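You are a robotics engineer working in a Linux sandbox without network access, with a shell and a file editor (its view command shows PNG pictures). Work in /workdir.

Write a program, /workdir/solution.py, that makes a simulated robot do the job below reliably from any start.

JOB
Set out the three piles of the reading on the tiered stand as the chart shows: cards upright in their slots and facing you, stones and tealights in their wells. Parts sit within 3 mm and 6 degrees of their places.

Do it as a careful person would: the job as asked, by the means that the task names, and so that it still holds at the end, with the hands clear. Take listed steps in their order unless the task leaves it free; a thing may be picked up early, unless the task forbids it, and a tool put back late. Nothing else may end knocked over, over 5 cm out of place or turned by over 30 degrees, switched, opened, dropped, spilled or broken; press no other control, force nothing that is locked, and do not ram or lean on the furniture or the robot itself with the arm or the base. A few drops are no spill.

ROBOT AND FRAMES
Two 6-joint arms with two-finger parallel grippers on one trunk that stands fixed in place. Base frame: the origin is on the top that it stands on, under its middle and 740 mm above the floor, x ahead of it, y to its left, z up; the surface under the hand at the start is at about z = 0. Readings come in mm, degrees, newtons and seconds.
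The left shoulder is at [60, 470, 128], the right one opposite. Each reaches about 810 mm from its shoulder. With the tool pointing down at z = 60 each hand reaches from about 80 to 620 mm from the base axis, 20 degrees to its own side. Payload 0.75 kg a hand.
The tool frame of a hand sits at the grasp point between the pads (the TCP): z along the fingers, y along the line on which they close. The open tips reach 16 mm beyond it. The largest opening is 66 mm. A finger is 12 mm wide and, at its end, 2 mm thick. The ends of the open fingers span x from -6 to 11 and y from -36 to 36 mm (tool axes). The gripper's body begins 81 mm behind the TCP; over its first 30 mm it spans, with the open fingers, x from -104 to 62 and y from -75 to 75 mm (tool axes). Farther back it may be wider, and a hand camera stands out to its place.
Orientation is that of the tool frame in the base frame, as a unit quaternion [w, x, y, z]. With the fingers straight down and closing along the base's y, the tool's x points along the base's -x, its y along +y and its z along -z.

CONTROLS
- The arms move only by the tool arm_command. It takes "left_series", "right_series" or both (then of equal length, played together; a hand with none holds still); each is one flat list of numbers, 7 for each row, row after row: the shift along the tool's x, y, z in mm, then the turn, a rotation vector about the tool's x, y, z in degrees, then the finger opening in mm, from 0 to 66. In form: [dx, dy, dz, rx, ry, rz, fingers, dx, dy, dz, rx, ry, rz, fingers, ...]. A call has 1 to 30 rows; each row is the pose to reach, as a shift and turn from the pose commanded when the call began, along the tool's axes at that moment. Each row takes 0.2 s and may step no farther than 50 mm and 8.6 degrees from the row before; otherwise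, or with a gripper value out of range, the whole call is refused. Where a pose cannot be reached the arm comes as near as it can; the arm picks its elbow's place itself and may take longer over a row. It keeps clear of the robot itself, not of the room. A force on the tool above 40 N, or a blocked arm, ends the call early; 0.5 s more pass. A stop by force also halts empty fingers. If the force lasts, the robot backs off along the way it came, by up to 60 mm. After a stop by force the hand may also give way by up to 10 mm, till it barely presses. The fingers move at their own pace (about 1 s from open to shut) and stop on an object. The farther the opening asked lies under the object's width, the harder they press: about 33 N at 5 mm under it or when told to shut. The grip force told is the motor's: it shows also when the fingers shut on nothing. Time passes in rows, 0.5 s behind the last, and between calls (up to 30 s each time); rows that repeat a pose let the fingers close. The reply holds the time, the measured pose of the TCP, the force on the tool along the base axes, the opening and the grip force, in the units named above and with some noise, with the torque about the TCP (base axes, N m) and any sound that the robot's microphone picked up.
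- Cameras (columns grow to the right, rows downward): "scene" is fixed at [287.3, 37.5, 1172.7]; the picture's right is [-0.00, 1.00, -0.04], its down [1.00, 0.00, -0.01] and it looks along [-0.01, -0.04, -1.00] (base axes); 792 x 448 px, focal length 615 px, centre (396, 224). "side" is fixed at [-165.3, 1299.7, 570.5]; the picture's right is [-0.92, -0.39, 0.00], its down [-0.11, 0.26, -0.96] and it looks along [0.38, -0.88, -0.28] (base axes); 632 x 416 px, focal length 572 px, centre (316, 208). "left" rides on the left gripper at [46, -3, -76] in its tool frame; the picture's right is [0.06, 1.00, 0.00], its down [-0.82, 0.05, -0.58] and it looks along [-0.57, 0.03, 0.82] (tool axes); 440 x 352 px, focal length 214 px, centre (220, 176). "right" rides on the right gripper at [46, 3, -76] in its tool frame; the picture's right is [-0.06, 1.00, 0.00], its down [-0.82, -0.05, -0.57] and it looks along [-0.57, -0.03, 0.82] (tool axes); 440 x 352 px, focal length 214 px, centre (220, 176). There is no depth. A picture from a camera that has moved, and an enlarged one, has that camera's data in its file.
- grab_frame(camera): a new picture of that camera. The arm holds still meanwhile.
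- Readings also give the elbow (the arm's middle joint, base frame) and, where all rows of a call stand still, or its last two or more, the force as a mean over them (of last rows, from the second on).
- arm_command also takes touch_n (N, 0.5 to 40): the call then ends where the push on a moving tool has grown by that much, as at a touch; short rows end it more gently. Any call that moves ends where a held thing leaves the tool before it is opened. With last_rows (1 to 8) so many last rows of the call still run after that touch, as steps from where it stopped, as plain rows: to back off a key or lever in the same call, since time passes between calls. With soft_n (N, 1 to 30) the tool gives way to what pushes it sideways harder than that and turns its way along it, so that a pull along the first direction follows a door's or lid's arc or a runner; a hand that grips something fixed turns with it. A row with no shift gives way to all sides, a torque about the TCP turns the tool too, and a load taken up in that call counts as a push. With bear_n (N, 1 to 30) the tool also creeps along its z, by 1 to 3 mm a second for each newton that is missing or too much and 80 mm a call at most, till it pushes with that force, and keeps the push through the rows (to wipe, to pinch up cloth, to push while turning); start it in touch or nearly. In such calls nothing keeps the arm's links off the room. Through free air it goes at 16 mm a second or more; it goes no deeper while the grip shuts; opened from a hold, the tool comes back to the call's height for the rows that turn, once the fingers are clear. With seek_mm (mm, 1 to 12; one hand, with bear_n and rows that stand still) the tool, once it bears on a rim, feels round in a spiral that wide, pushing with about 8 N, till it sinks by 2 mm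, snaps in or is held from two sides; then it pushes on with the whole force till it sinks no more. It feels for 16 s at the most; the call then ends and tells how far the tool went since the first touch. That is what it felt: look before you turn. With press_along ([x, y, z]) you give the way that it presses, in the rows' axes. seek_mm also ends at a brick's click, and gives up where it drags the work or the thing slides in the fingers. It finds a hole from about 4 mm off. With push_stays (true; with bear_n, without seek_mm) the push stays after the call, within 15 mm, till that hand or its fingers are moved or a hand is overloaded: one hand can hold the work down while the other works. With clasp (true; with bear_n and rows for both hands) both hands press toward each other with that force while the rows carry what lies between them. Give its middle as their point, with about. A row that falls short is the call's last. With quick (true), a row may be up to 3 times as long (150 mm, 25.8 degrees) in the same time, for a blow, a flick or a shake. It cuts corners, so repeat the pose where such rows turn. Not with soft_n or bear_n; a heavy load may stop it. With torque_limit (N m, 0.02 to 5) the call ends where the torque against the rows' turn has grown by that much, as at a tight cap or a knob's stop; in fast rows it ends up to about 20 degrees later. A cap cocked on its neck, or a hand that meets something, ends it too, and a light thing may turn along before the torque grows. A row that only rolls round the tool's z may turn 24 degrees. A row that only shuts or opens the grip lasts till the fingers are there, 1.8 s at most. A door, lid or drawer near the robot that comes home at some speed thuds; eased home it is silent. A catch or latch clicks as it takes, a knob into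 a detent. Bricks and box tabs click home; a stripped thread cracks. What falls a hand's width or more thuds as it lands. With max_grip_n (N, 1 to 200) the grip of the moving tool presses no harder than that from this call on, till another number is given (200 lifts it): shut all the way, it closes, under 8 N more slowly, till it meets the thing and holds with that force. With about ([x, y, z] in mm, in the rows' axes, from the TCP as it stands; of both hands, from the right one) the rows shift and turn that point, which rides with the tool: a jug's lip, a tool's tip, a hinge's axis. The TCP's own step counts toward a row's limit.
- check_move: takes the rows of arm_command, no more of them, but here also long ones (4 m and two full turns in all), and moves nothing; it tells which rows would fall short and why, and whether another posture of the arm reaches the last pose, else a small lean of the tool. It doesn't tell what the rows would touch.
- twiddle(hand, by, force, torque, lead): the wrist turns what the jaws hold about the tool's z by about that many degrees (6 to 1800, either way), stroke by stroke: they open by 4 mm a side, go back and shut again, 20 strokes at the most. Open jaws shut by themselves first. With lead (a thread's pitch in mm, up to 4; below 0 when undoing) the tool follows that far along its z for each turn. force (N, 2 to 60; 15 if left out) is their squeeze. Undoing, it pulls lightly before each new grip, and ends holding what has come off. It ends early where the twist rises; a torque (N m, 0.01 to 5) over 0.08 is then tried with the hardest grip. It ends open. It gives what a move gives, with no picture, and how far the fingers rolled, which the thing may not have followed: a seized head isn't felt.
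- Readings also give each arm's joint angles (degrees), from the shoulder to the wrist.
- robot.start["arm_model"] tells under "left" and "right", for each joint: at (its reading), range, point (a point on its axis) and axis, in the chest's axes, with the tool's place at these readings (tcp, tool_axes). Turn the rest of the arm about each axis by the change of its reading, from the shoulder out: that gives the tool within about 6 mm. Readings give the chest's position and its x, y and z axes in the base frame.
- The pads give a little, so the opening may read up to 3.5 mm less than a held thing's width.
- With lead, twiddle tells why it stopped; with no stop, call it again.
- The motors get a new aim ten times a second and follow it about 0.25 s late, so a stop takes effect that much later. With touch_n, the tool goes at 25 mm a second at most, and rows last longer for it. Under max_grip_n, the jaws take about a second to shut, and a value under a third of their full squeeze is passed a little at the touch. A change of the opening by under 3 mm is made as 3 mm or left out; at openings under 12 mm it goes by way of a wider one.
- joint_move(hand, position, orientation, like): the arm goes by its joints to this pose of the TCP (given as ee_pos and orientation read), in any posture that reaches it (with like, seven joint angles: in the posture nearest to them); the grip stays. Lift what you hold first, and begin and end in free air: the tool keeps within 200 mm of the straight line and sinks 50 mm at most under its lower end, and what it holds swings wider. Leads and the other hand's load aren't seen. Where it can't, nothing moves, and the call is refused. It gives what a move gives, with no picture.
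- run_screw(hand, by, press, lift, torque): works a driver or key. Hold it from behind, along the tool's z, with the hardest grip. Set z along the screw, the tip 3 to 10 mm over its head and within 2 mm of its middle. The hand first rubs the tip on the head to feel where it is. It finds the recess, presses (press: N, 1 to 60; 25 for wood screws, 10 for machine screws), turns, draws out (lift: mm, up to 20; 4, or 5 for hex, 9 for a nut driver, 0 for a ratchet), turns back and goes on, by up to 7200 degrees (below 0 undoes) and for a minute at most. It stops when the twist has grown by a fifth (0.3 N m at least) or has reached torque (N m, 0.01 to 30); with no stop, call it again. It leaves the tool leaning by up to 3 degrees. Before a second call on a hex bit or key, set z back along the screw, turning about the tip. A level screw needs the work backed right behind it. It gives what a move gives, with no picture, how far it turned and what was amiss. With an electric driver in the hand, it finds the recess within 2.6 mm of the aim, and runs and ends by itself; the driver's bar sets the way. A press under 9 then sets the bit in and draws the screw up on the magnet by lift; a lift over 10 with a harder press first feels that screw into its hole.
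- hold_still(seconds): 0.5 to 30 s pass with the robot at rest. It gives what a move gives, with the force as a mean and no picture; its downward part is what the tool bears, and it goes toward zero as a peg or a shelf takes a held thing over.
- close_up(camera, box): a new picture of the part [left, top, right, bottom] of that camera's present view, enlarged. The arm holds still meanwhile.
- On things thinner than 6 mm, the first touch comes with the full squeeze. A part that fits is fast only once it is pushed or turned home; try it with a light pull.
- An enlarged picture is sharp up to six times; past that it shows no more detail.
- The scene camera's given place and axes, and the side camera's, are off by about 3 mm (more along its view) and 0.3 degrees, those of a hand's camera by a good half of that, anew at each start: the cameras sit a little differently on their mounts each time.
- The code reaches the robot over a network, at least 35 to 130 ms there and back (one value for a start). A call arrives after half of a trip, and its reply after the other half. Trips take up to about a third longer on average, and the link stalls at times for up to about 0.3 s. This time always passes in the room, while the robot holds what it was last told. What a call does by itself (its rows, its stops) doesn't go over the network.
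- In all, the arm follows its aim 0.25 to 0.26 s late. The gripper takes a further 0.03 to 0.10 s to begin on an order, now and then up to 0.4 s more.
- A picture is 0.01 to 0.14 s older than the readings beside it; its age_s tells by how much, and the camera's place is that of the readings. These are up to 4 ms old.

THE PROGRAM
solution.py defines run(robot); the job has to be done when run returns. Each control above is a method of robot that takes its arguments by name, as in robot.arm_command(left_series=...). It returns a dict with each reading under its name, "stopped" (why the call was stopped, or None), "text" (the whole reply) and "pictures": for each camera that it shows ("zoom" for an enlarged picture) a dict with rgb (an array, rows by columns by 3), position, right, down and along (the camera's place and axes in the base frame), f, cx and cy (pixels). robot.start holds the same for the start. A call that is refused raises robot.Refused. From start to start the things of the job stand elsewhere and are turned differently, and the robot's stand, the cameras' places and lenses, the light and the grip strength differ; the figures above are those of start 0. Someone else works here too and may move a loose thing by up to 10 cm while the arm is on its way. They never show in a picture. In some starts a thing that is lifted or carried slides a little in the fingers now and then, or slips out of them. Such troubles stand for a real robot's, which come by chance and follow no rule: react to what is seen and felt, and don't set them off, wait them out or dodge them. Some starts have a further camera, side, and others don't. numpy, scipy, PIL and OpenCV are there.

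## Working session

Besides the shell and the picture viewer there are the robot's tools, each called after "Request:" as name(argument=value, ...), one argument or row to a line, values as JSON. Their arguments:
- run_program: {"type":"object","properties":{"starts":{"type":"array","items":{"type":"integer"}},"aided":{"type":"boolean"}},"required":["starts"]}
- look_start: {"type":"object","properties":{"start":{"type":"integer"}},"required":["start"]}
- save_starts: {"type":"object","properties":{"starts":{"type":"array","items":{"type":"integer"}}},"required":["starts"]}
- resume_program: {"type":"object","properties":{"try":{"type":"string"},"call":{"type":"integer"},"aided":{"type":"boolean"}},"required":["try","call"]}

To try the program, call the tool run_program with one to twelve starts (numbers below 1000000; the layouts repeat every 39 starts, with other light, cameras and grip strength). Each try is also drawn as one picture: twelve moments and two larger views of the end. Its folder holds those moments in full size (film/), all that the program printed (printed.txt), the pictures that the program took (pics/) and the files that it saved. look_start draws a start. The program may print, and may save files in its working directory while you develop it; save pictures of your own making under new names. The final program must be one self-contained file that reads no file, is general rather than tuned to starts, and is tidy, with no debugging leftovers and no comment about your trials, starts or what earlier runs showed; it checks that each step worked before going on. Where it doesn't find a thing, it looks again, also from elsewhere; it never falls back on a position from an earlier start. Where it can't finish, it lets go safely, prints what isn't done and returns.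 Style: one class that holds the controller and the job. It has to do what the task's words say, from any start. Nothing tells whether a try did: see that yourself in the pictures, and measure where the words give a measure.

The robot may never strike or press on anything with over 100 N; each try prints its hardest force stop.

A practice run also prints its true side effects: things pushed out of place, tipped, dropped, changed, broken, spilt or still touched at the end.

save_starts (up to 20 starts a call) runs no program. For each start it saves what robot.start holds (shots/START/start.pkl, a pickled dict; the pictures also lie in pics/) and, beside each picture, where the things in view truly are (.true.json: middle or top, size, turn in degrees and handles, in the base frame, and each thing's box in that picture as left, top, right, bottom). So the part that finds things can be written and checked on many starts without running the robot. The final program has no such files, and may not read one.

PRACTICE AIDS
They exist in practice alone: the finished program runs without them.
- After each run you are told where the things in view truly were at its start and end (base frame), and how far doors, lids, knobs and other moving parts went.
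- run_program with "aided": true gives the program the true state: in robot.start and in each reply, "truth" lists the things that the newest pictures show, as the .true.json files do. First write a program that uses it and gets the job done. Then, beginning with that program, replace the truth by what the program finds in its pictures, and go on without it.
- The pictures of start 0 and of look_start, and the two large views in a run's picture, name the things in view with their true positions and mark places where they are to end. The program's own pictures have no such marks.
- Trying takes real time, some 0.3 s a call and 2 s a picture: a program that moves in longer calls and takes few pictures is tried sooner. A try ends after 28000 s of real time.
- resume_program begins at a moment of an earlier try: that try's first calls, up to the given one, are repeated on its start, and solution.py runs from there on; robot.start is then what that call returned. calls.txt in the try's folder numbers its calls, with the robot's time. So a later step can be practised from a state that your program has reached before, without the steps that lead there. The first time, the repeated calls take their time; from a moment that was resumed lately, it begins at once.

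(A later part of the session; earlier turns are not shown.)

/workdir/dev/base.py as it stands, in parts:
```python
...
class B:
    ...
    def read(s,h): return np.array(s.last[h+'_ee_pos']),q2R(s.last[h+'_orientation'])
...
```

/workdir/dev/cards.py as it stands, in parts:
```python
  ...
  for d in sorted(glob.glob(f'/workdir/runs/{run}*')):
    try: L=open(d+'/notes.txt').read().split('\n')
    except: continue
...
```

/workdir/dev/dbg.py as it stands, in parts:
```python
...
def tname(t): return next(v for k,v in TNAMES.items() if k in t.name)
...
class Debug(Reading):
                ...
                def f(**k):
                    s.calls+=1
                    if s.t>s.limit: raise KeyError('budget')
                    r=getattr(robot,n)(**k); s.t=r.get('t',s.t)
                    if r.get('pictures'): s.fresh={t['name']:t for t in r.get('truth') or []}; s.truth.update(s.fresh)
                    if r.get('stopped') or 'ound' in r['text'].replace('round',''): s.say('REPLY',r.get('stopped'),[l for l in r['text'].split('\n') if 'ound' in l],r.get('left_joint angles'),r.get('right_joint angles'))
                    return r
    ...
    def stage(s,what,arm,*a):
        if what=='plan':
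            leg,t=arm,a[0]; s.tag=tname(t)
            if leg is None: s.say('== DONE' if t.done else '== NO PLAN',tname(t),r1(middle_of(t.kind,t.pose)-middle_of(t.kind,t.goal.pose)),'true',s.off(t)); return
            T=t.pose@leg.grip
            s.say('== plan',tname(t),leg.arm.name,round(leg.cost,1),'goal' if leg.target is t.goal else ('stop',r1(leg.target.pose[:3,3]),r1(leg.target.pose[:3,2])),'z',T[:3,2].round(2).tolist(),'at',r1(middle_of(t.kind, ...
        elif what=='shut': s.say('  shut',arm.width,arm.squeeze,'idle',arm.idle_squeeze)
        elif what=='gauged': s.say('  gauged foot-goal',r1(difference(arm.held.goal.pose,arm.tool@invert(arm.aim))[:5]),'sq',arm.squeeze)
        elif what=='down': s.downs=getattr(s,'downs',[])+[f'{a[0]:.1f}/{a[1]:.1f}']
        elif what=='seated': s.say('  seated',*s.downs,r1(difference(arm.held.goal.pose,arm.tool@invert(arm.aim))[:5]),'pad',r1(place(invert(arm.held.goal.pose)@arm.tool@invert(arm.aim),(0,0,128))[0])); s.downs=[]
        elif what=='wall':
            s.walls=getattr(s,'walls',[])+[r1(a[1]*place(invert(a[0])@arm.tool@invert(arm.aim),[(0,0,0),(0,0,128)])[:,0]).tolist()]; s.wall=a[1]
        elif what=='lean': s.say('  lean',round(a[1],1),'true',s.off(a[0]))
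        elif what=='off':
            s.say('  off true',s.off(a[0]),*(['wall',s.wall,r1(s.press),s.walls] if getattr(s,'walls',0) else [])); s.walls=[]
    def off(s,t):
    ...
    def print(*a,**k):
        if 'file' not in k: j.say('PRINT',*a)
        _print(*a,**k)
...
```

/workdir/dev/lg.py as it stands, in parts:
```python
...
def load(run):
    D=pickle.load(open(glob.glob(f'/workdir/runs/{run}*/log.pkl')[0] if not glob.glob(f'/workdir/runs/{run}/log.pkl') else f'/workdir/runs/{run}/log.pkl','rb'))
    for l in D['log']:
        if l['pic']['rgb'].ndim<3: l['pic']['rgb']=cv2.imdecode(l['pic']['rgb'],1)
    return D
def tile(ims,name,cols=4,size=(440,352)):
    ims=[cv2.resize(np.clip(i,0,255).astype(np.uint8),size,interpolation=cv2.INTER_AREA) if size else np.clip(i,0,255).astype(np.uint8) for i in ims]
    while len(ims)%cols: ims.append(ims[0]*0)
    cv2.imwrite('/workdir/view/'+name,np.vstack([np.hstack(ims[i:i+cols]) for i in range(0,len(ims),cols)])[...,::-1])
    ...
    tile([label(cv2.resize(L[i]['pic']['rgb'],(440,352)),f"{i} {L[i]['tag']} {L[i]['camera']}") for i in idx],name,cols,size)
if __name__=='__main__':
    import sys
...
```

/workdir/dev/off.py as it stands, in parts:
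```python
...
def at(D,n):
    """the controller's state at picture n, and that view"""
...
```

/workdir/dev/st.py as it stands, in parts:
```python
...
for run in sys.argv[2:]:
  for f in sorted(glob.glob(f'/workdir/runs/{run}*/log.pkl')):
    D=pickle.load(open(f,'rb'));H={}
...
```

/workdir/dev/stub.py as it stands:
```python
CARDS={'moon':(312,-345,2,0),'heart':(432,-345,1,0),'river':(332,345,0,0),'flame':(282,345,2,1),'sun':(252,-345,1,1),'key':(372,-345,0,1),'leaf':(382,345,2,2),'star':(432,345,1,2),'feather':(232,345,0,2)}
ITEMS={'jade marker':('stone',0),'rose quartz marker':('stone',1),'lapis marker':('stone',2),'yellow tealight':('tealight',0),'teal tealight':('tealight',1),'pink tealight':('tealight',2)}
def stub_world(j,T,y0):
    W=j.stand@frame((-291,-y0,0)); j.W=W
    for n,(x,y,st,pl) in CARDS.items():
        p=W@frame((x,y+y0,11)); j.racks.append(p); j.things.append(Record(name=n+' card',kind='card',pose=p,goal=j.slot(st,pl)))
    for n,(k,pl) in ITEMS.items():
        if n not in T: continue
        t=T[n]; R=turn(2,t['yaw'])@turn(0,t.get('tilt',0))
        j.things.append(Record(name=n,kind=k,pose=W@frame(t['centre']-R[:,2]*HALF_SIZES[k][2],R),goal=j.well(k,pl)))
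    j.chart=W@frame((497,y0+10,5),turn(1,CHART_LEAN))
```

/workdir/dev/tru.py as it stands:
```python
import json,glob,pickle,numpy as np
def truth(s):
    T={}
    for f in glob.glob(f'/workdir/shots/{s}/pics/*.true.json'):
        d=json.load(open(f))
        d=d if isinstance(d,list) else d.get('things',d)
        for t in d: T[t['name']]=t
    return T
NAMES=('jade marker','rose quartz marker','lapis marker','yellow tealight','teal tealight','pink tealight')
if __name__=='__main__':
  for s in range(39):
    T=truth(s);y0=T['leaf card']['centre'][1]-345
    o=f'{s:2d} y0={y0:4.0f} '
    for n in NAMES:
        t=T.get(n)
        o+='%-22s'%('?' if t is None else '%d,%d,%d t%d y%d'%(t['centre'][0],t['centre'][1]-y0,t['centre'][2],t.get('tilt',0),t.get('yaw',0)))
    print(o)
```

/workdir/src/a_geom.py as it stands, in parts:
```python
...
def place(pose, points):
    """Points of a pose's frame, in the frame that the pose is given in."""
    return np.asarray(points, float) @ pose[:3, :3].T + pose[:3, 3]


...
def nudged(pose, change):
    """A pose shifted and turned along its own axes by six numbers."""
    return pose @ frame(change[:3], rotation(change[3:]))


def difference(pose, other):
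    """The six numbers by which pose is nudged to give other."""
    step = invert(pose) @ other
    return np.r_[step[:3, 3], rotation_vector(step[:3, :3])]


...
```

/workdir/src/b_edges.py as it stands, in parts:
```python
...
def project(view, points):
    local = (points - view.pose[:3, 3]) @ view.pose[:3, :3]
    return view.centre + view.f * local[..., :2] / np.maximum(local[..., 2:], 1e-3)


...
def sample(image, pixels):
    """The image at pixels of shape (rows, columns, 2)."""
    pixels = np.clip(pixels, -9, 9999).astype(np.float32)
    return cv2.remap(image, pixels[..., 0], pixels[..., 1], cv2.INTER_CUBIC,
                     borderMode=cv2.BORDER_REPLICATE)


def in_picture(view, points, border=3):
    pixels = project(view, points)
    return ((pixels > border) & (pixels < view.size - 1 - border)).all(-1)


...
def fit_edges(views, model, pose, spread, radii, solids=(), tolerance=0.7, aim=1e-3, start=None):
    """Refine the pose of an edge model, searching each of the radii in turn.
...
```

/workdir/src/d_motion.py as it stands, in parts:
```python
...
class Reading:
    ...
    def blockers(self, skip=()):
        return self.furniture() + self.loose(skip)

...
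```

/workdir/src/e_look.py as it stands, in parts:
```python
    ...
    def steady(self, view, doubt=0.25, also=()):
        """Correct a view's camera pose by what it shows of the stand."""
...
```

Request:
run_program(
  starts=[1,2,3,5,6,8,9,10],
  aided=true,
)

```text
start 1: the program ran to its end; ended at 1052 s after 714 calls; force stops 0; side effects: none; picture: runs/020_start1/film.png
truly, at the start (base frame, mm): moon card middle [312.0, -345.0, 82.0], turned -90.0 degrees; flame card middle [282.0, 345.0, 82.0], turned -90.0 degrees; leaf card middle [382.0, 345.0, 82.0], turned -90.0 degrees; heart card middle [432.0, -345.0, 82.0], turned -90.0 degrees; sun card middle [252.0, -345.0, 82.0], turned -90.0 degrees; star card middle [432.0, 345.0, 82.0], turned -90.0 degrees; river card middle [332.0, 345.0, 82.0], turned -90.0 degrees; key card middle [372.0, -345.0, 82.0], turned -90.0 degrees; feather card middle [232.0, 345.0, 82.0], turned -90.0 degrees; jade marker middle [289.0, -218.0, 30.0], turned -2.0 degrees; yellow tealight middle [164.0, 244.0, 16.0], turned 156.0 degrees; rose quartz marker middle [270.0, 235.0, 30.0], turned 109.0 degrees; teal tealight middle [435.0, -226.0, 17.0], turned -80.0 degrees; lapis marker middle [561.0, 362.0, 21.0], turned -179.0 degrees; pink tealight middle [437.0, -164.0, 17.0], turned 154.0 degrees; sun cloth middle [439.0, 564.0, 25.0], its own corners [[325.0, 579.0, 54.0], [368.0, 530.0, 1.0], [599.0, 545.0, 15.0], [464.0, 706.0, 12.0]], 31% lying open
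truly, at the end (base frame, mm): moon card middle [377.0, 119.0, 138.0], turned -90.0 degrees; flame card middle [374.0, 0.0, 138.0], turned -90.0 degrees; leaf card middle [374.0, -116.0, 138.0], turned -90.0 degrees; heart card middle [324.0, 119.0, 113.0], turned -90.0 degrees; sun card middle [330.0, -1.0, 113.0], turned -90.0 degrees; star card middle [326.0, -119.0, 113.0], turned -90.0 degrees; river card middle [286.0, 120.0, 88.0], turned -90.0 degrees; key card middle [286.0, -1.0, 88.0], turned -90.0 degrees; feather card middle [285.0, -119.0, 88.0], turned -90.0 degrees; jade marker middle [289.0, -218.0, 30.0], turned -2.0 degrees; yellow tealight middle [162.0, 244.0, 15.0], turned 156.0 degrees; rose quartz marker middle [270.0, 235.0, 30.0], turned 109.0 degrees; teal tealight middle [435.0, -226.0, 17.0], turned -80.0 degrees; lapis marker middle [561.0, 362.0, 21.0], turned -179.0 degrees; pink tealight middle [437.0, -164.0, 17.0], turned 154.0 degrees; sun cloth middle [439.0, 564.0, 25.0], its own corners [[325.0, 579.0, 54.0], [368.0, 530.0, 1.0], [599.0, 545.0, 15.0], [464.0, 706.0, 12.0]], 31% lying open
calls 714 pics 110 t 1052 real 1012 cpu 30

start 2: the program ran to its end; ended at 2 s after 4 calls; force stops 0; side effects: none; picture: runs/020_start2/film.png
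truly, at the start (base frame, mm): moon card middle [312.0, -345.0, 82.0], turned -90.0 degrees; flame card middle [282.0, 345.0, 82.0], turned -90.0 degrees; leaf card middle [382.0, 345.0, 82.0], turned -90.0 degrees; heart card middle [432.0, -345.0, 82.0], turned -90.0 degrees; sun card middle [252.0, -345.0, 82.0], turned -90.0 degrees; star card middle [432.0, 345.0, 82.0], turned -90.0 degrees; river card middle [332.0, 345.0, 82.0], turned -90.0 degrees; key card middle [372.0, -345.0, 82.0], turned -90.0 degrees; feather card middle [232.0, 345.0, 82.0], turned -90.0 degrees; jade marker middle [421.0, -215.0, 30.0], turned 62.0 degrees; yellow tealight middle [177.0, 236.0, 17.0], turned -1.0 degrees; rose quartz marker middle [375.0, 248.0, 30.0], turned -118.0 degrees; teal tealight middle [243.0, -237.0, 17.0], turned 90.0 degrees; lapis marker middle [445.0, 158.0, 30.0], turned -10.0 degrees; pink tealight middle [441.0, -157.0, 17.0], turned 15.0 degrees; tiered stand middle [291.0, 0.0, 46.0], turned -90.0 degrees
truly, at the end (base frame, mm): moon card middle [312.0, -345.0, 82.0], turned -90.0 degrees; flame card middle [282.0, 345.0, 82.0], turned -90.0 degrees; leaf card middle [382.0, 345.0, 82.0], turned -90.0 degrees; heart card middle [432.0, -345.0, 82.0], turned -90.0 degrees; sun card middle [252.0, -345.0, 82.0], turned -90.0 degrees; star card middle [432.0, 345.0, 82.0], turned -90.0 degrees; river card middle [332.0, 345.0, 82.0], turned -90.0 degrees; key card middle [372.0, -345.0, 82.0], turned -90.0 degrees; feather card middle [232.0, 345.0, 82.0], turned -90.0 degrees; jade marker middle [421.0, -215.0, 30.0], turned 62.0 degrees; yellow tealight middle [177.0, 236.0, 17.0], turned -1.0 degrees; rose quartz marker middle [375.0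, 248.0, 30.0], turned -118.0 degrees; teal tealight middle [243.0, -237.0, 17.0], turned 90.0 degrees; lapis marker middle [445.0, 158.0, 30.0], turned -10.0 degrees; pink tealight middle [441.0, -157.0, 17.0], turned 15.0 degrees; tiered stand middle [291.0, 0.0, 46.0], turned -90.0 degrees
Traceback (most recent call last):
  File "solution.py", line 2002, in debug_run
    try: f(j)
         ~^^^
  File "solution.py", line 2008, in cards_only
    j.survey()
    ~~~~~~~~^^
  File "solution.py", line 1263, in survey
    self.park(arm)
    ~~~~~~~~~^^^^^
  File "solution.py", line 1119, in park
    self.travel(arm, rest)
    ~~~~~~~~~~~^^^^^^^^^^^
  File "solution.py", line 1058, in travel
    self.play(arm, path, width)
    ~~~~~~~~~^^^^^^^^^^^^^^^^^^
  File "solution.py", line 1000, in play
    self.send(arm, poses[first:first + 30])
    ~~~~~~~~~^^^^^^^^^^^^^^^^^^^^^^^^^^^^^^
  File "solution.py", line 976, in send
    reply = self.take(self.robot.arm_command(
                      ~~~~~~~~~~~~~~~~~~~~~~^
  File "solution.py", line 1942, in f
    r=getattr(robot,n)(**k); s.t=r.get('t',s.t)
Refused: 66.1 is not a number from 0 to 66

calls 4 pics 0 t 2 real 1 cpu 0

start 3: the program ran to its end; ended at 1050 s after 706 calls; force stops 0; side effects: none; picture: runs/020_start3/film.png
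truly, at the start (base frame, mm): moon card middle [313.0, -345.0, 82.0], turned -90.0 degrees; flame card middle [283.0, 345.0, 82.0], turned -90.0 degrees; leaf card middle [383.0, 345.0, 82.0], turned -90.0 degrees; heart card middle [433.0, -345.0, 82.0], turned -90.0 degrees; sun card middle [253.0, -345.0, 82.0], turned -90.0 degrees; star card middle [433.0, 345.0, 82.0], turned -90.0 degrees; river card middle [333.0, 345.0, 82.0], turned -90.0 degrees; key card middle [373.0, -345.0, 82.0], turned -90.0 degrees; feather card middle [233.0, 345.0, 82.0], turned -90.0 degrees; jade marker middle [480.0, -161.0, 15.0], turned 130.0 degrees; yellow tealight middle [358.0, 235.0, 17.0], turned -134.0 degrees; rose quartz marker middle [115.0, 160.0, 15.0], turned 47.0 degrees; teal tealight middle [243.0, -237.0, 17.0], turned 90.0 degrees; lapis marker middle [473.0, 47.0, 21.0], turned 61.0 degrees; pink tealight middle [436.0, -52.0, 17.0], turned -112.0 degrees; sun cloth middle [439.0, 564.0, 25.0], its own corners [[325.0, 579.0, 54.0], [368.0, 530.0, 1.0], [598.0, 545.0, 15.0], [463.0, 706.0, 12.0]], 31% lying open
truly, at the end (base frame, mm): moon card middle [373.0, 118.0, 138.0], turned -90.0 degrees; flame card middle [373.0, -2.0, 138.0], turned -90.0 degrees; leaf card middle [376.0, -117.0, 138.0], turned -90.0 degrees; heart card middle [331.0, 116.0, 113.0], turned -90.0 degrees; sun card middle [332.0, -2.0, 113.0], turned -90.0 degrees; star card middle [330.0, -119.0, 113.0], turned -90.0 degrees; river card middle [286.0, 119.0, 88.0], turned -90.0 degrees; key card middle [289.0, -2.0, 88.0], turned -90.0 degrees; feather card middle [288.0, -119.0, 88.0], turned -90.0 degrees; jade marker middle [480.0, -158.0, 15.0], turned 92.0 degrees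; yellow tealight middle [358.0, 235.0, 17.0], turned -134.0 degrees; rose quartz marker middle [115.0, 160.0, 15.0], turned 47.0 degrees; teal tealight middle [243.0, -237.0, 17.0], turned 90.0 degrees; lapis marker middle [473.0, 47.0, 21.0], turned 61.0 degrees; pink tealight middle [436.0, -52.0, 17.0], turned -112.0 degrees; sun cloth middle [439.0, 564.0, 25.0], its own corners [[325.0, 579.0, 54.0], [368.0, 530.0, 1.0], [598.0, 545.0, 15.0], [463.0, 706.0, 12.0]], 31% lying open
calls 706 pics 115 t 1049 real 1022 cpu 31

start 5: the program ran to its end; ended at 1169 s after 971 calls; force stops 0; side effects: none; picture: runs/020_start5/film.png
truly, at the start (base frame, mm): moon card middle [312.0, -445.0, 82.0], turned -90.0 degrees; flame card middle [282.0, 245.0, 82.0], turned -90.0 degrees; leaf card middle [382.0, 245.0, 82.0], turned -90.0 degrees; heart card middle [432.0, -445.0, 82.0], turned -90.0 degrees; sun card middle [252.0, -445.0, 82.0], turned -90.0 degrees; star card middle [432.0, 245.0, 82.0], turned -90.0 degrees; river card middle [332.0, 245.0, 82.0], turned -90.0 degrees; key card middle [372.0, -445.0, 82.0], turned -90.0 degrees; feather card middle [232.0, 245.0, 82.0], turned -90.0 degrees; jade marker middle [435.0, -177.0, 30.0], turned -137.0 degrees; yellow tealight middle [157.0, 143.0, 13.0], turned -164.0 degrees; rose quartz marker middle [294.0, 160.0, 30.0], turned 26.0 degrees; teal tealight middle [243.0, -337.0, 17.0], turned 90.0 degrees; lapis marker middle [582.0, 246.0, 21.0], turned 106.0 degrees; pink tealight middle [432.0, -310.0, 17.0], turned 37.0 degrees; sun cloth middle [439.0, 464.0, 25.0], its own corners [[325.0, 479.0, 54.0], [368.0, 430.0, 1.0], [598.0, 445.0, 15.0], [463.0, 606.0,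 12.0]], 31% lying open
truly, at the end (base frame, mm): moon card middle [367.0, 17.0, 138.0], turned -90.0 degrees; flame card middle [373.0, -102.0, 138.0], turned -90.0 degrees; leaf card middle [289.0, 18.0, 88.0], turned -90.0 degrees; heart card middle [288.0, -100.0, 88.0], turned -90.0 degrees; sun card middle [325.0, -102.0, 113.0], turned -90.0 degrees; star card middle [336.0, 17.0, 113.0], turned -90.0 degrees; river card middle [288.0, 19.0, 100.0], turned -90.0 degrees; key card middle [289.0, -100.0, 88.0], turned -90.0 degrees; feather card middle [283.0, -217.0, 88.0], turned -90.0 degrees; jade marker middle [435.0, -177.0, 30.0], turned -137.0 degrees; yellow tealight middle [153.0, 143.0, 13.0], turned -165.0 degrees; rose quartz marker middle [294.0, 160.0, 30.0], turned 26.0 degrees; teal tealight middle [243.0, -337.0, 17.0], turned 90.0 degrees; lapis marker middle [582.0, 246.0, 21.0], turned 106.0 degrees; pink tealight middle [432.0, -310.0, 17.0], turned 37.0 degrees; sun cloth middle [439.0, 464.0, 25.0], its own corners [[325.0, 479.0, 54.0], [368.0, 430.0, 1.0], [598.0, 445.0, 15.0], [463.0, 606.0, 12.0]], 31% lying open
the middle card of pile 1 does not go in
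the middle card of pile 1 does not go in
the low card of pile 1 does not go in
the low card of pile 1 does not go in
there is no way to set the low card of pile 1 down as it is held
there is no way to set the low card of pile 1 down as it is held
there is no way to set the low card of pile 1 down as it is held
calls 971 pics 124 t 1169 real 1425 cpu 28

start 6: the program ran to its end; ended at 1149 s after 778 calls; force stops 0; side effects: none; picture: runs/020_start6/film.png
truly, at the start (base frame, mm): moon card middle [312.0, -345.0, 82.0], turned -90.0 degrees; flame card middle [282.0, 345.0, 82.0], turned -90.0 degrees; leaf card middle [382.0, 345.0, 82.0], turned -90.0 degrees; heart card middle [432.0, -345.0, 82.0], turned -90.0 degrees; sun card middle [252.0, -345.0, 82.0], turned -90.0 degrees; star card middle [432.0, 345.0, 82.0], turned -90.0 degrees; river card middle [332.0, 345.0, 82.0], turned -90.0 degrees; key card middle [372.0, -345.0, 82.0], turned -90.0 degrees; feather card middle [232.0, 345.0, 82.0], turned -90.0 degrees; jade marker middle [291.0, -253.0, 30.0], turned 6.0 degrees; yellow tealight middle [323.0, 237.0, 17.0], turned 90.0 degrees; rose quartz marker middle [202.0, 247.0, 30.0], turned -82.0 degrees; teal tealight middle [243.0, -237.0, 17.0], turned 90.0 degrees; lapis marker middle [432.0, 111.0, 30.0], turned -160.0 degrees; pink tealight middle [345.0, -249.0, 17.0], turned 162.0 degrees; sun cloth middle [439.0, 564.0, 25.0], its own corners [[325.0, 579.0, 54.0], [368.0, 530.0, 1.0], [599.0, 545.0, 15.0], [464.0, 706.0, 12.0]], 31% lying open
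truly, at the end (base frame, mm): moon card middle [366.0, 119.0, 138.0], turned -90.0 degrees; flame card middle [367.0, 1.0, 138.0], turned -90.0 degrees; leaf card middle [369.0, -119.0, 138.0], turned -90.0 degrees; heart card middle [333.0, 119.0, 113.0], turned -90.0 degrees; sun card middle [335.0, -1.0, 113.0], turned -90.0 degrees; star card middle [330.0, -119.0, 113.0], turned -91.0 degrees; river card middle [288.0, 119.0, 88.0], turned -90.0 degrees; key card middle [285.0, 0.0, 88.0], turned -90.0 degrees; feather card middle [286.0, -119.0, 88.0], turned -90.0 degrees; jade marker middle [291.0, -253.0, 30.0], turned 6.0 degrees; yellow tealight middle [323.0, 237.0, 17.0], turned 90.0 degrees; rose quartz marker middle [202.0, 247.0, 30.0], turned -82.0 degrees; teal tealight middle [243.0, -237.0, 17.0], turned 90.0 degrees; lapis marker middle [432.0, 111.0, 30.0], turned -161.0 degrees; pink tealight middle [345.0, -249.0, 17.0], turned 162.0 degrees; sun cloth middle [439.0, 564.0, 25.0], its own corners [[325.0, 579.0, 54.0], [368.0, 530.0, 1.0], [599.0, 545.0, 15.0], [464.0, 706.0, 12.0]], 31% lying open
calls 778 pics 123 t 1149 real 1064 cpu 32

start 8: the program ran to its end; ended at 1117 s after 757 calls; force stops 0; side effects: none; picture: runs/020_start8/film.png
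truly, at the start (base frame, mm): moon card middle [312.0, -345.0, 82.0], turned -90.0 degrees; flame card middle [282.0, 345.0, 82.0], turned -90.0 degrees; leaf card middle [382.0, 345.0, 82.0], turned -90.0 degrees; heart card middle [432.0, -345.0, 82.0], turned -90.0 degrees; sun card middle [252.0, -345.0, 82.0], turned -90.0 degrees; star card middle [432.0, 345.0, 82.0], turned -90.0 degrees; river card middle [332.0, 345.0, 82.0], turned -90.0 degrees; key card middle [372.0, -345.0, 82.0], turned -90.0 degrees; feather card middle [232.0, 345.0, 82.0], turned -90.0 degrees; jade marker middle [309.0, -218.0, 30.0], turned 163.0 degrees; yellow tealight middle [323.0, 237.0, 17.0], turned 90.0 degrees; rose quartz marker middle [183.0, 241.0, 30.0], turned 4.0 degrees; teal tealight middle [243.0, -237.0, 17.0], turned 90.0 degrees; lapis marker middle [445.0, 102.0, 30.0], turned -102.0 degrees; pink tealight middle [443.0, -135.0, 17.0], turned 180.0 degrees; tiered stand middle [291.0, 0.0, 46.0], turned -90.0 degrees
truly, at the end (base frame, mm): moon card middle [370.0, 119.0, 138.0], turned -90.0 degrees; flame card middle [372.0, -1.0, 138.0], turned -90.0 degrees; leaf card middle [378.0, -118.0, 138.0], turned -90.0 degrees; heart card middle [330.0, 117.0, 113.0], turned -90.0 degrees; sun card middle [328.0, -1.0, 113.0], turned -90.0 degrees; star card middle [335.0, -119.0, 113.0], turned -90.0 degrees; river card middle [286.0, 119.0, 88.0], turned -90.0 degrees; key card middle [289.0, 0.0, 88.0], turned -90.0 degrees; feather card middle [288.0, -119.0, 88.0], turned -90.0 degrees; jade marker middle [309.0, -218.0, 30.0], turned 163.0 degrees; yellow tealight middle [323.0, 237.0, 17.0], turned 90.0 degrees; rose quartz marker middle [183.0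, 241.0, 30.0], turned 4.0 degrees; teal tealight middle [243.0, -237.0, 17.0], turned 90.0 degrees; lapis marker middle [445.0, 102.0, 30.0], turned -102.0 degrees; pink tealight middle [443.0, -135.0, 17.0], turned 180.0 degrees; sun cloth middle [439.0, 564.0, 25.0], its own corners [[325.0, 579.0, 54.0], [368.0, 530.0, 1.0], [598.0, 545.0, 15.0], [463.0, 706.0, 12.0]], 31% lying open
calls 757 pics 114 t 1116 real 1084 cpu 30

start 9: the program ran to its end; ended at 1120 s after 737 calls; force stops 0; side effects: none; picture: runs/020_start9/film.png
truly, at the start (base frame, mm): moon card middle [312.0, -345.0, 82.0], turned -90.0 degrees; flame card middle [282.0, 345.0, 82.0], turned -90.0 degrees; leaf card middle [382.0, 345.0, 82.0], turned -90.0 degrees; heart card middle [432.0, -345.0, 82.0], turned -90.0 degrees; sun card middle [252.0, -345.0, 82.0], turned -90.0 degrees; star card middle [432.0, 345.0, 82.0], turned -90.0 degrees; river card middle [332.0, 345.0, 82.0], turned -90.0 degrees; key card middle [372.0, -345.0, 82.0], turned -90.0 degrees; feather card middle [232.0, 345.0, 82.0], turned -90.0 degrees; jade marker middle [452.0, -156.0, 30.0], turned -121.0 degrees; yellow tealight middle [347.0, 246.0, 17.0], turned -4.0 degrees; rose quartz marker middle [284.0, 227.0, 30.0], turned -62.0 degrees; teal tealight middle [267.0, -226.0, 17.0], turned 122.0 degrees; lapis marker middle [522.0, 292.0, 21.0], turned -85.0 degrees; pink tealight middle [441.0, -233.0, 17.0], turned 67.0 degrees; sun cloth middle [439.0, 564.0, 25.0], its own corners [[325.0, 579.0, 54.0], [368.0, 530.0, 1.0], [599.0, 545.0, 15.0], [464.0, 706.0, 12.0]], 31% lying open
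truly, at the end (base frame, mm): moon card middle [371.0, 119.0, 138.0], turned -90.0 degrees; flame card middle [368.0, 1.0, 138.0], turned -90.0 degrees; leaf card middle [370.0, -120.0, 138.0], turned -90.0 degrees; heart card middle [333.0, 119.0, 113.0], turned -90.0 degrees; sun card middle [334.0, -1.0, 113.0], turned -90.0 degrees; star card middle [326.0, -119.0, 113.0], turned -90.0 degrees; river card middle [290.0, 119.0, 88.0], turned -90.0 degrees; key card middle [284.0, 1.0, 88.0], turned -90.0 degrees; feather card middle [290.0, -117.0, 88.0], turned -90.0 degrees; jade marker middle [452.0, -156.0, 30.0], turned -121.0 degrees; yellow tealight middle [347.0, 246.0, 17.0], turned -4.0 degrees; rose quartz marker middle [284.0, 227.0, 30.0], turned -62.0 degrees; teal tealight middle [267.0, -226.0, 17.0], turned 122.0 degrees; lapis marker middle [522.0, 292.0, 21.0], turned -85.0 degrees; pink tealight middle [441.0, -233.0, 17.0], turned 67.0 degrees; sun cloth middle [439.0, 564.0, 25.0], its own corners [[325.0, 579.0, 54.0], [368.0, 530.0, 1.0], [599.0, 545.0, 15.0], [464.0, 706.0, 12.0]], 31% lying open
calls 737 pics 114 t 1119 real 1027 cpu 30

start 10: the program ran to its end; ended at 1173 s after 847 calls; force stops 0; side effects: none; picture: runs/020_start10/film.png
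truly, at the start (base frame, mm): moon card middle [312.0, -345.0, 82.0], turned -90.0 degrees; flame card middle [282.0, 345.0, 82.0], turned -90.0 degrees; leaf card middle [382.0, 345.0, 82.0], turned -90.0 degrees; heart card middle [432.0, -345.0, 82.0], turned -90.0 degrees; sun card middle [252.0, -345.0, 82.0], turned -90.0 degrees; star card middle [432.0, 345.0, 82.0], turned -90.0 degrees; river card middle [332.0, 345.0, 82.0], turned -90.0 degrees; key card middle [372.0, -345.0, 82.0], turned -90.0 degrees; feather card middle [232.0, 345.0, 82.0], turned -90.0 degrees; jade marker middle [320.0, -215.0, 30.0], turned -168.0 degrees; yellow tealight middle [250.0, 251.0, 17.0], turned 50.0 degrees; rose quartz marker middle [171.0, 231.0, 30.0], turned 158.0 degrees; teal tealight middle [258.0, -262.0, 17.0], turned -85.0 degrees; lapis marker middle [431.0, 56.0, 30.0], turned -32.0 degrees; pink tealight middle [450.0, -119.0, 17.0], turned 97.0 degrees; sun cloth middle [439.0, 564.0, 25.0], its own corners [[325.0, 579.0, 54.0], [368.0, 530.0, 1.0], [598.0, 545.0, 15.0], [463.0, 706.0, 12.0]], 31% lying open
truly, at the end (base frame, mm): moon card middle [366.0, 119.0, 138.0], turned -90.0 degrees; flame card middle [376.0, 1.0, 138.0], turned -90.0 degrees; leaf card middle [366.0, -119.0, 138.0], turned -90.0 degrees; heart card middle [335.0, 117.0, 113.0], turned -90.0 degrees; sun card middle [331.0, -2.0, 113.0], turned -90.0 degrees; star card middle [324.0, -118.0, 113.0], turned -90.0 degrees; river card middle [289.0, 117.0, 88.0], turned -90.0 degrees; key card middle [286.0, 1.0, 88.0], turned -89.0 degrees; feather card middle [283.0, -120.0, 88.0], turned -90.0 degrees; jade marker middle [320.0, -215.0, 30.0], turned -168.0 degrees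; yellow tealight middle [250.0, 251.0, 17.0], turned 50.0 degrees; rose quartz marker middle [171.0, 231.0, 30.0], turned 158.0 degrees; teal tealight middle [258.0, -262.0, 17.0], turned -85.0 degrees; lapis marker middle [431.0, 56.0, 30.0], turned -32.0 degrees; pink tealight middle [450.0, -119.0, 17.0], turned 97.0 degrees; sun cloth middle [439.0, 564.0, 25.0], its own corners [[325.0, 579.0, 54.0], [368.0, 530.0, 1.0], [598.0, 545.0, 15.0], [463.0, 706.0, 12.0]], 31% lying open
calls 847 pics 131 t 1172 real 1116 cpu 32
```

```bash
cd /workdir && cat > dev/walls.py <<'E'
import sys,re,glob,numpy as np
R=[]
for run in sys.argv[1:]:
  for d in sorted(glob.glob(f'/workdir/runs/{run}*')):
    cur=None
    for l in open(d+'/notes.txt').read().split('\n'):
        l=re.sub(' +',' ',l)
        if '== plan' in l: cur=l.split('== plan ')[1]
        if 'seated' in l: s=l.split('seated')[1]; ds=s.split('[')[0].split(); sv=[float(x) for x in s.split('[')[1].split(']')[0].split()]
        if 'off true' in l and ' wall ' in l and ' goal ' in cur and 'None' not in l:
            off,tilt=eval(l.split('off true')[1].split('wall')[0]); r=l.split('wall')[1]
            wall=float(r.split()[0]); press=[float(x) for x in r.split('[')[1].split(']')[0].split()]; W=eval(r[r.index('[['):])
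            z=eval(cur.split(' z ')[1].split(']')[0]+']')
            R.append(dict(run=d[-11:],card=cur.split()[0],arm=cur.split()[2],z=z,wall=wall,press=press,W=W,out=wall*off[0],tilt=tilt,sv=sv,n=len(ds)))
if __name__=='__main__':
    import matplotlib; matplotlib.use('Agg'); import matplotlib.pyplot as P
E
python3 -c "import matplotlib" 2>&1; sed -i '/__main__/,$d' dev/walls.py; cat >> dev/walls.py <<'E'
R.sort(key=lambda r:r['W'][-1][1])
for r in R: print(r['run'][-3:],r['card'][:4],r['arm'][0],f"{r['z'][1]:5.2f}",int(r['wall']),r['W'][-1],len(r['W']),'->',int(r['out']),r['tilt'], 'OK' if r['tilt']==0 else '',end=' | ' if R.index(r)%2==0 else '\n')
E
python3 dev/walls.py 020
```

```text
Traceback (most recent call last):
  File "<string>", line 1, in <module>
    import matplotlib
ModuleNotFoundError: No module named 'matplotlib'
rt8 moon r  0.77 -1 [2.7, 0.3] 8 -> 2 2  | rt1 feat l -0.50 -1 [2.5, 0.4] 8 -> 1 1 
t10 star l -0.64 1 [3.3, 0.4] 1 -> -5 5  | rt3 flam l -0.50 1 [3.8, 0.4] 6 -> 0 0 OK
rt1 moon l -0.17 -1 [3.8, 0.5] 8 -> 1 1  | t10 key l -0.17 -1 [3.2, 0.6] 7 -> 1 1 
rt3 key l -0.17 1 [3.5, 0.6] 4 -> 1 0 OK | rt6 hear r  0.64 1 [3.9, 0.6] 2 -> 0 0 OK
rt8 feat r -0.00 -1 [3.9, 0.6] 1 -> 0 0 OK | rt8 hear r  0.64 1 [3.9, 0.7] 7 -> 0 0 OK
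rt8 sun r  0.34 -1 [2.5, 0.7] 3 -> 2 1  | rt3 star r -0.00 -1 [3.8, 0.8] 3 -> 0 0 OK
rt5 feat l -0.77 -1 [2.7, 0.8] 8 -> 3 2  | rt8 feat l -0.50 1 [4.6, 0.8] 6 -> 1 0 OK
rt8 hear l  0.00 1 [2.0, 0.8] 2 -> 1 0 OK | rt8 rive l  0.00 -1 [2.9, 0.8] 4 -> 2 1 
rt1 key r  0.17 -1 [2.1, 0.9] 8 -> 2 1  | rt6 moon l  0.00 -1 [4.1, 0.9] 6 -> 2 2 
rt6 star r  0.00 -1 [3.9, 0.9] 4 -> 0 0 OK | rt6 flam l -0.50 -1 [4.3, 0.9] 5 -> 3 3 
rt9 key l -0.17 -1 [4.8, 1.0] 8 -> 3 2  | rt1 sun r  0.34 1 [3.9, 1.1] 1 -> 1 0 OK
t10 sun r  0.34 -1 [3.8, 1.1] 7 -> 1 0 OK | rt5 flam l -0.64 1 [3.4, 1.1] 1 -> 1 0 OK
rt1 moon r  0.77 1 [3.2, 1.2] 1 -> 2 1  | rt3 star l -0.64 1 [4.6, 1.2] 8 -> 1 0 OK
rt5 key r  0.00 1 [4.4, 1.2] 1 -> 1 0 OK | rt6 feat r -0.00 -1 [5.0, 1.2] 3 -> 1 1 
rt8 moon l  0.00 -1 [2.5, 1.2] 5 -> 1 1  | rt9 sun r  0.34 -1 [2.9, 1.2] 4 -> 2 1 
rt9 leaf r  0.17 -1 [5.1, 1.2] 4 -> 1 1  | rt1 star l -0.64 -1 [3.4, 1.3] 8 -> 1 1 
t10 star r  0.00 1 [3.1, 1.3] 2 -> -6 5  | rt3 hear l  0.00 1 [3.3, 1.3] 1 -> 1 0 OK
rt8 sun r  0.34 -1 [2.6, 1.3] 5 -> 1 1  | rt8 leaf l -0.77 1 [4.2, 1.4] 8 -> 0 0 OK
rt9 sun r  0.34 1 [2.3, 1.4] 1 -> 2 2  | rt1 leaf l -0.77 1 [1.9, 1.5] 6 -> 2 1 
t10 flam l -0.50 -1 [4.6, 1.5] 8 -> 3 2  | rt3 leaf r  0.17 1 [5.0, 1.5] 3 -> 2 1 
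rt9 moon l  0.00 -1 [3.2, 1.5] 6 -> 1 1  | rt1 leaf r  0.17 1 [2.9, 1.6] 3 -> 1 1 
rt1 rive l  0.00 -1 [2.0, 1.6] 3 -> 2 1  | t10 rive l  0.00 1 [2.6, 1.6] 1 -> 1 1 
rt3 hear r  0.64 -1 [5.2, 1.6] 8 -> 3 3  | rt3 rive l  0.00 -1 [4.4, 1.6] 7 -> 2 1 
rt6 star l -0.64 1 [3.1, 1.6] 8 -> 1 0 OK | rt9 star r -0.00 -1 [3.7, 1.6] 5 -> 2 1 
rt1 flam r  0.50 1 [3.6, 1.7] 2 -> 1 1  | t10 leaf l -0.77 1 [2.5, 1.7] 1 -> 1 1 
rt3 moon l -0.00 1 [4.9, 1.7] 5 -> 1 0 OK | rt6 feat l -0.50 1 [3.6, 1.7] 1 -> 1 0 OK
rt6 leaf r  0.17 -1 [3.0, 1.7] 4 -> 1 1  | rt1 star r -0.00 -1 [2.9, 1.8] 7 -> 2 2 
rt1 sun l -0.34 1 [2.5, 1.8] 1 -> 0 0 OK | rt3 feat l -0.50 1 [5.6, 1.8] 7 -> 1 1 
rt1 feat r -0.00 -1 [3.8, 1.9] 5 -> 2 1  | rt5 sun r -0.00 -1 [2.7, 1.9] 5 -> 2 2 
rt6 moon r  0.77 -1 [5.1, 1.9] 8 -> 6 5  | rt6 key r  0.18 1 [5.4, 1.9] 8 -> 2 2 
rt6 rive l  0.00 1 [3.5, 1.9] 2 -> 0 0 OK | rt9 hear r  0.64 -1 [4.4, 1.9] 8 -> 3 3 
rt9 flam l -0.50 -1 [3.0, 1.9] 5 -> 2 2  | rt6 flam l -0.50 -1 [2.1, 2.0] 2 -> 2 1 
rt6 hear l  0.00 -1 [4.3, 2.0] 4 -> 2 1  | rt6 sun r  0.34 -1 [3.9, 2.0] 6 -> 2 1 
rt8 key r  0.18 -1 [3.4, 2.0] 8 -> 2 2  | rt8 key r  0.17 1 [5.2, 2.0] 7 -> 1 0 OK
rt1 hear r  0.64 1 [5.3, 2.1] 8 -> 4 3  | t10 flam l -0.50 -1 [2.4, 2.1] 6 -> 3 2 
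t10 sun l -0.34 1 [3.7, 2.1] 4 -> 1 1  | rt3 sun r  0.35 1 [3.1, 2.1] 1 -> 0 0 OK
rt5 hear r  0.34 1 [5.3, 2.1] 1 -> -41 0 OK | rt8 rive l -0.00 -1 [3.1, 2.1] 3 -> 2 2 
rt8 leaf r -0.00 1 [5.5, 2.1] 5 -> 3 2  | rt8 flam r  0.50 1 [2.9, 2.1] 5 -> 0 0 OK
rt9 star l -0.64 1 [3.8, 2.1] 6 -> 0 0 OK | rt9 rive l  0.00 1 [6.6, 2.1] 1 -> -5 4 
t10 feat l -0.50 -1 [4.6, 2.2] 8 -> 5 5  | t10 leaf r  0.17 -1 [5.2, 2.2] 7 -> 2 2 
rt3 leaf l -0.77 1 [3.4, 2.2] 8 -> 3 3  | rt6 key l -0.00 -1 [3.5, 2.3] 4 -> 2 2 
rt1 key r  0.18 -1 [3.4, 2.4] 8 -> 5 5  | rt5 moon r  0.50 -1 [4.5, 2.4] 5 -> 3 3 
rt6 leaf l -0.77 1 [5.5, 2.4] 7 -> 0 0 OK | rt8 star l -0.64 -1 [5.3, 2.4] 7 -> 0 0 OK
rt9 feat l -0.50 1 [3.6, 2.4] 1 -> 0 0 OK | rt9 flam l -0.50 1 [3.2, 2.4] 1 -> 0 0 OK
t10 moon r  0.77 -1 [3.3, 2.5] 4 -> 2 2  | t10 moon l  0.00 -1 [5.1, 2.5] 6 -> 3 2 
t10 feat r -0.00 -1 [6.4, 2.5] 7 -> 2 1  | rt3 rive l  0.00 1 [3.6, 2.5] 1 -> -5 5 
rt3 feat r -0.00 -1 [5.9, 2.5] 8 -> 0 0 OK | rt8 flam l -0.50 -1 [5.7, 2.5] 5 -> 2 2 
rt9 key r  0.18 1 [5.7, 2.5] 8 -> 0 0 OK | t10 rive l  0.00 -1 [4.0, 2.7] 4 -> 2 1 
rt9 moon r  0.77 -1 [3.9, 2.7] 6 -> 3 2  | rt9 leaf l -0.77 1 [4.8, 2.7] 7 -> 5 4 
rt3 sun l -0.34 1 [6.2, 2.8] 5 -> 2 1  | rt6 sun r  0.34 -1 [5.7, 2.8] 5 -> 2 2 
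rt9 rive l  0.00 1 [3.9, 2.8] 1 -> 2 1  | rt1 flam l -0.50 1 [6.3, 2.9] 6 -> 1 1 
rt1 hear l  0.00 -1 [5.1, 2.9] 4 -> 3 3  | t10 key r  0.18 -1 [4.1, 2.9] 5 -> 3 2 
rt3 flam l -0.50 1 [6.0, 2.9] 8 -> 2 1  | rt8 star r -0.00 1 [6.4, 2.9] 4 -> 3 2 
rt3 moon r  0.77 -1 [4.1, 3.0] 3 -> 1 1  | rt3 key r  0.17 1 [4.1, 3.0] 5 -> 2 1 
rt1 rive l -0.00 -1 [4.9, 3.1] 3 -> 2 2  | t10 hear r  0.64 -1 [4.4, 3.2] 5 -> 4 3 
t10 hear l  0.00 1 [6.0, 3.4] 4 -> 3 3  | rt9 feat r  0.00 1 [5.0, 3.5] 1 -> 1 1 
rt6 rive l  0.00 1 [6.0, 3.6] 3 -> 3 2  | rt9 hear l  0.00 1 [6.0, 3.8] 1 -> 2 1 
```

```bash
cd /workdir && cat > dev/t19.py <<'E'
exec(open('/workdir/dev/off.py').read())
ims=[]
for run in ('020_start3','020_start8'):
    D=load(run);n=len(D['log'])-1;j,v=at(D,n);print(v.zoom,v.size)
    ims.append(np.clip(v.rgb*1.2,0,255))
tile(ims,'m.png',1,(1188,672))
E
python3 dev/t19.py
```

```text
3.0227751196172252 [792 448]
2.90932726681833 [792 448]
```

View /workdir/view/m.png

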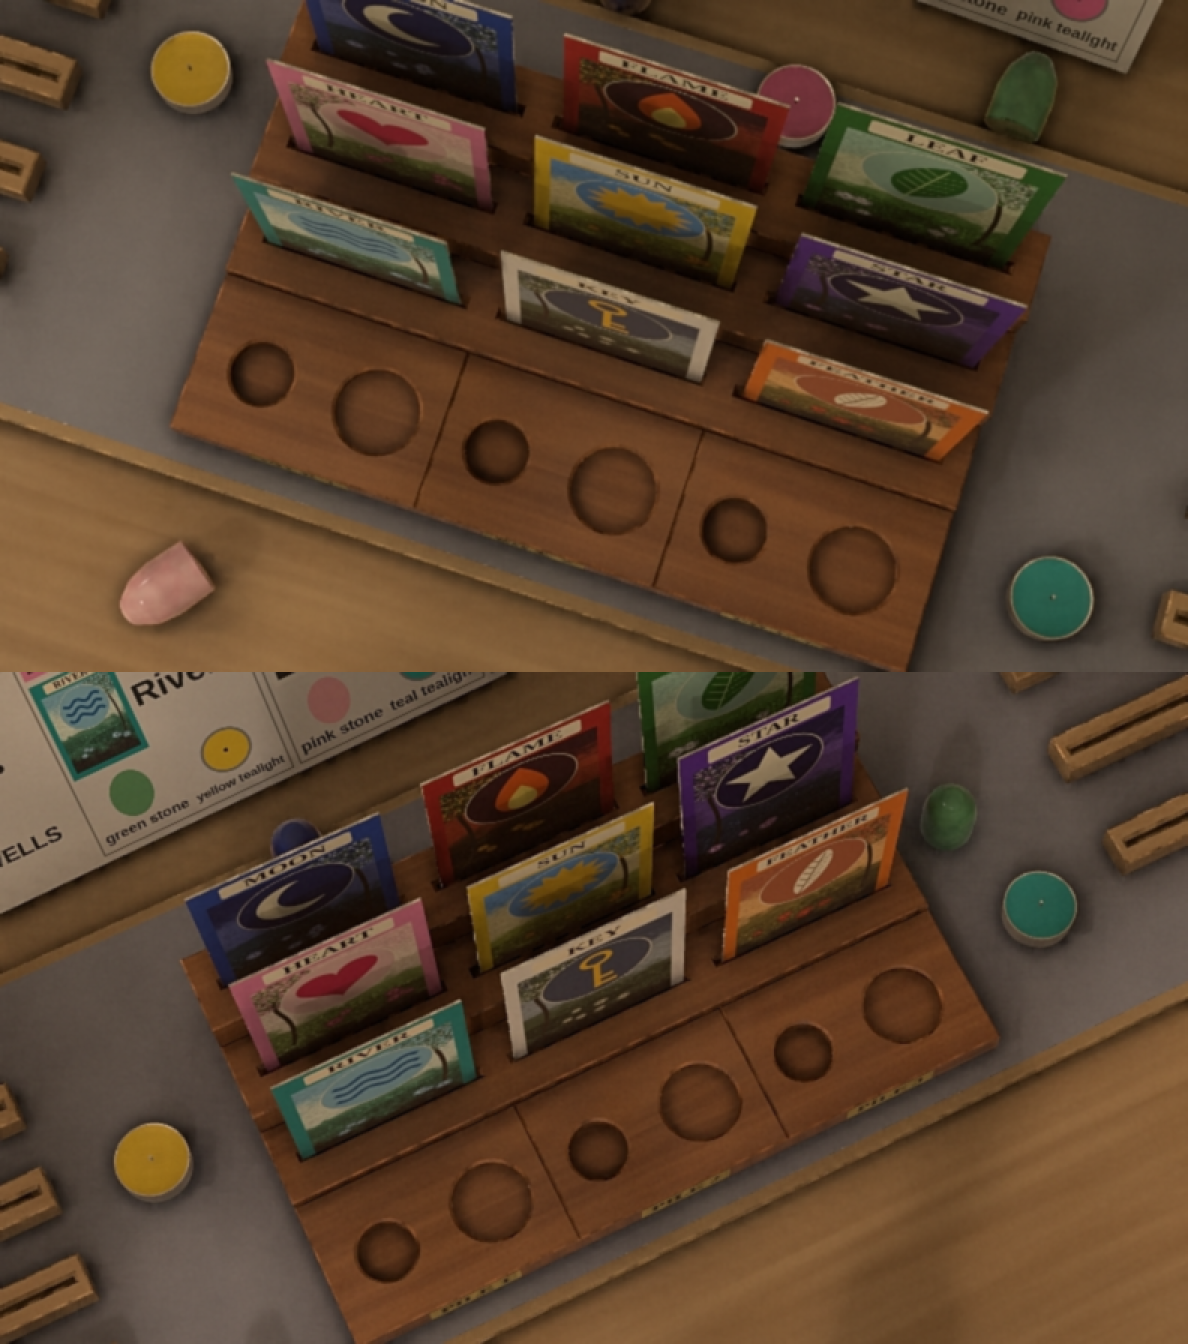

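```bash
cd /workdir && cat > dev/t19.py <<'E'
exec(open('/workdir/dev/off.py').read())
def top_lean(v,seat):
    leans=np.arange(-6.5,6.51,0.1); ys=np.r_[-45:-35:1.,36:46:1.]
    pts=np.array([[(np.tan(np.radians(a))*142,y,142) for y in ys] for a in leans])
    t=sample(v.tones[...,0].copy(),project(v,place(seat,pts)))
    k=6
    ridge=np.median(np.minimum(t[k:-k]-t[:-2*k],t[k:-k]-t[2*k:]),axis=1)
    return leans[k+ridge.argmax()],ridge.max()
E=[]
for run in sorted(glob.glob('/workdir/runs/020_*')):
    if run.endswith('t2'): continue
    D=load(run.split('/')[-1])
    for n,l in enumerate(D['log']):
        if l['tag']!='top' or l['pic']['f']<900: continue
        j,v=at(D,n);p0=v.pose.copy();f=j.steady(v,0.1);out=[]
        for c in j.things[:9]:
            t=l['truth'].get(tname(c))
            if t is None or c.pose is None or np.linalg.norm((c.pose-c.goal.pose)[:3,3])>5: continue
            if not in_picture(v,place(c.goal.pose,[(0,-48,142),(0,48,142)]),20).all(): continue
            a,s=top_lean(v,c.goal.pose)
            tx=t['centre'][0]-(288,330,372)[(88,113,138).index(t['centre'][2])]
            fit=max((fit_edges([v],c.edges,c.goal.pose,(0.5,1.5,0.3,0.1,4,0.5),(5,4,3,2,2),j.blockers([c]),0.9,start=nudged(c.goal.pose,[0,0,0,0,b,0])) for b in (-4,-2,0,2,4)),key=lambda f:f.count)
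            out.append(f"{np.sign(tx)*t['tilt']:.0f}:{a:.1f}({s:.1f}),{difference(c.goal.pose,fit.pose)[4]:.1f}({fit.share:.1f})")
        print(run[-7:],n,v.pose[:3,3].round(),f.count,*out)
E
python3 dev/t19.py
```

```text
_start1 67 [  54.   69. 1133.] 55 -2:-1.4(0.6),-1.8(0.7) 5:5.0(0.1),4.9(0.8) -5:-4.4(0.1),-5.1(0.6) 0:0.4(0.3),-0.2(0.8) -0:-0.3(0.4),-0.7(0.7) -2:-2.2(0.7),-2.7(0.7)
_start1 109 [  54.   69. 1134.] 50 -1:-1.0(0.5),0.0(0.4) -5:-4.4(0.3),-5.1(0.6) -1:3.3(0.0),-0.5(0.3) 0:0.5(0.3),-0.1(0.8) -2:-1.9(0.4),-2.3(0.7) -3:-2.9(0.7),-1.7(0.3)
start10 76 [-210.   37. 1374.] 83 -1:-0.7(0.6),-0.6(0.8) -3:-5.0(0.0),-2.5(0.7) 0:0.4(0.1),0.4(0.7) -5:-4.0(0.6),-4.7(0.7) -5:-4.0(0.7),-4.6(0.6)
start10 130 [-210.   37. 1374.] 86 1:1.4(0.7),1.3(0.8) -1:-1.3(0.0),-0.9(0.7) 1:1.9(0.1),1.5(0.7) -4:-3.1(0.5),-2.1(0.3) -5:-4.1(0.7),-4.7(0.6)
_start3 75 [  67.  -65. 1132.] 169 -5:-4.3(0.4),-4.4(0.5) -5:-4.4(0.3),-4.6(0.6) 1:4.3(0.0),1.2(0.7) 0:0.5(0.3),0.0(0.8) 1:1.8(0.5),1.4(0.7) 5:4.8(0.4),4.9(0.8) 2:1.9(0.3),1.5(0.8)
_start3 114 [  67.  -65. 1132.] 163 -1:-1.0(0.4),-1.0(0.6) 0:0.5(0.2),0.1(0.8) 0:-1.0(0.0),0.0(0.7) 2:2.1(0.2),1.7(0.8) 0:0.5(0.6),0.0(0.7) 0:0.1(0.6),-0.1(0.7) 3:3.5(0.6),3.3(0.8) 0:0.1(0.3),-0.0(0.7)
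_start5 123 [ 290.   86. 1155.] 110 0:0.3(0.5),-0.5(0.4) -5:-4.5(0.9),-1.9(0.4) 0:0.1(0.4),-4.1(0.5) -5:-4.4(0.8),-3.1(0.4)
_start6 83 [ 303.  163. 1097.] 119 2:2.3(0.1),0.9(0.6) 2:2.1(0.5),0.9(0.6) -2:-2.2(0.7),-3.8(0.5) 0:0.2(0.3),-1.5(0.6) -5:-4.5(0.7),-3.8(0.6) 0:0.5(0.6),-1.4(0.5) 0:0.3(0.4),-3.7(0.5)
_start6 122 [ 303.  163. 1097.] 129 0:0.1(0.6),-0.3(0.5) -2:-1.9(0.5),0.8(0.4) 5:-1.3(0.0),-1.4(0.5) -4:-3.9(1.0),-3.8(0.5) 3:2.8(0.1),-1.4(0.7) -5:-4.5(0.7),-3.8(0.6) 0:0.2(0.4),-1.5(0.5) -2:-2.0(0.4),-3.8(0.5)
_start8 74 [-120.  152. 1357.] 118 -2:-0.9(0.6),-1.0(0.7) -2:-3.6(0.0),-1.6(0.7) -1:-0.4(0.3),-0.5(0.8) -3:-2.5(0.7),-2.9(0.6) 0:1.0(0.5),0.5(0.8) 0:1.0(0.1),0.6(0.8) -5:-3.8(0.6),-4.4(0.7)
_start8 113 [-120.  152. 1357.] 116 -1:-0.3(0.6),-0.3(0.8) 0:-1.5(0.0),0.6(0.7) -2:-0.9(0.2),-1.1(0.8) 0:1.0(0.7),0.6(0.7) 0:0.6(0.4),0.5(0.8) 0:1.0(0.1),0.6(0.8) -1:-0.6(0.5),-0.8(0.7)
_start9 73 [ -23.   62. 1141.] 57 -4:-3.9(0.6),-4.5(0.7) 0:-0.0(0.0),-0.1(0.7) -1:-1.3(0.4),-1.5(0.7) -5:-4.4(0.4),-5.0(0.7)
_start9 113 [ -23.   62. 1140.] 56 1:1.5(0.5),1.2(0.8) -3:2.6(0.0),-2.9(0.7) 3:3.5(0.1),3.3(0.8) 3:3.1(0.2),2.8(0.7)
```

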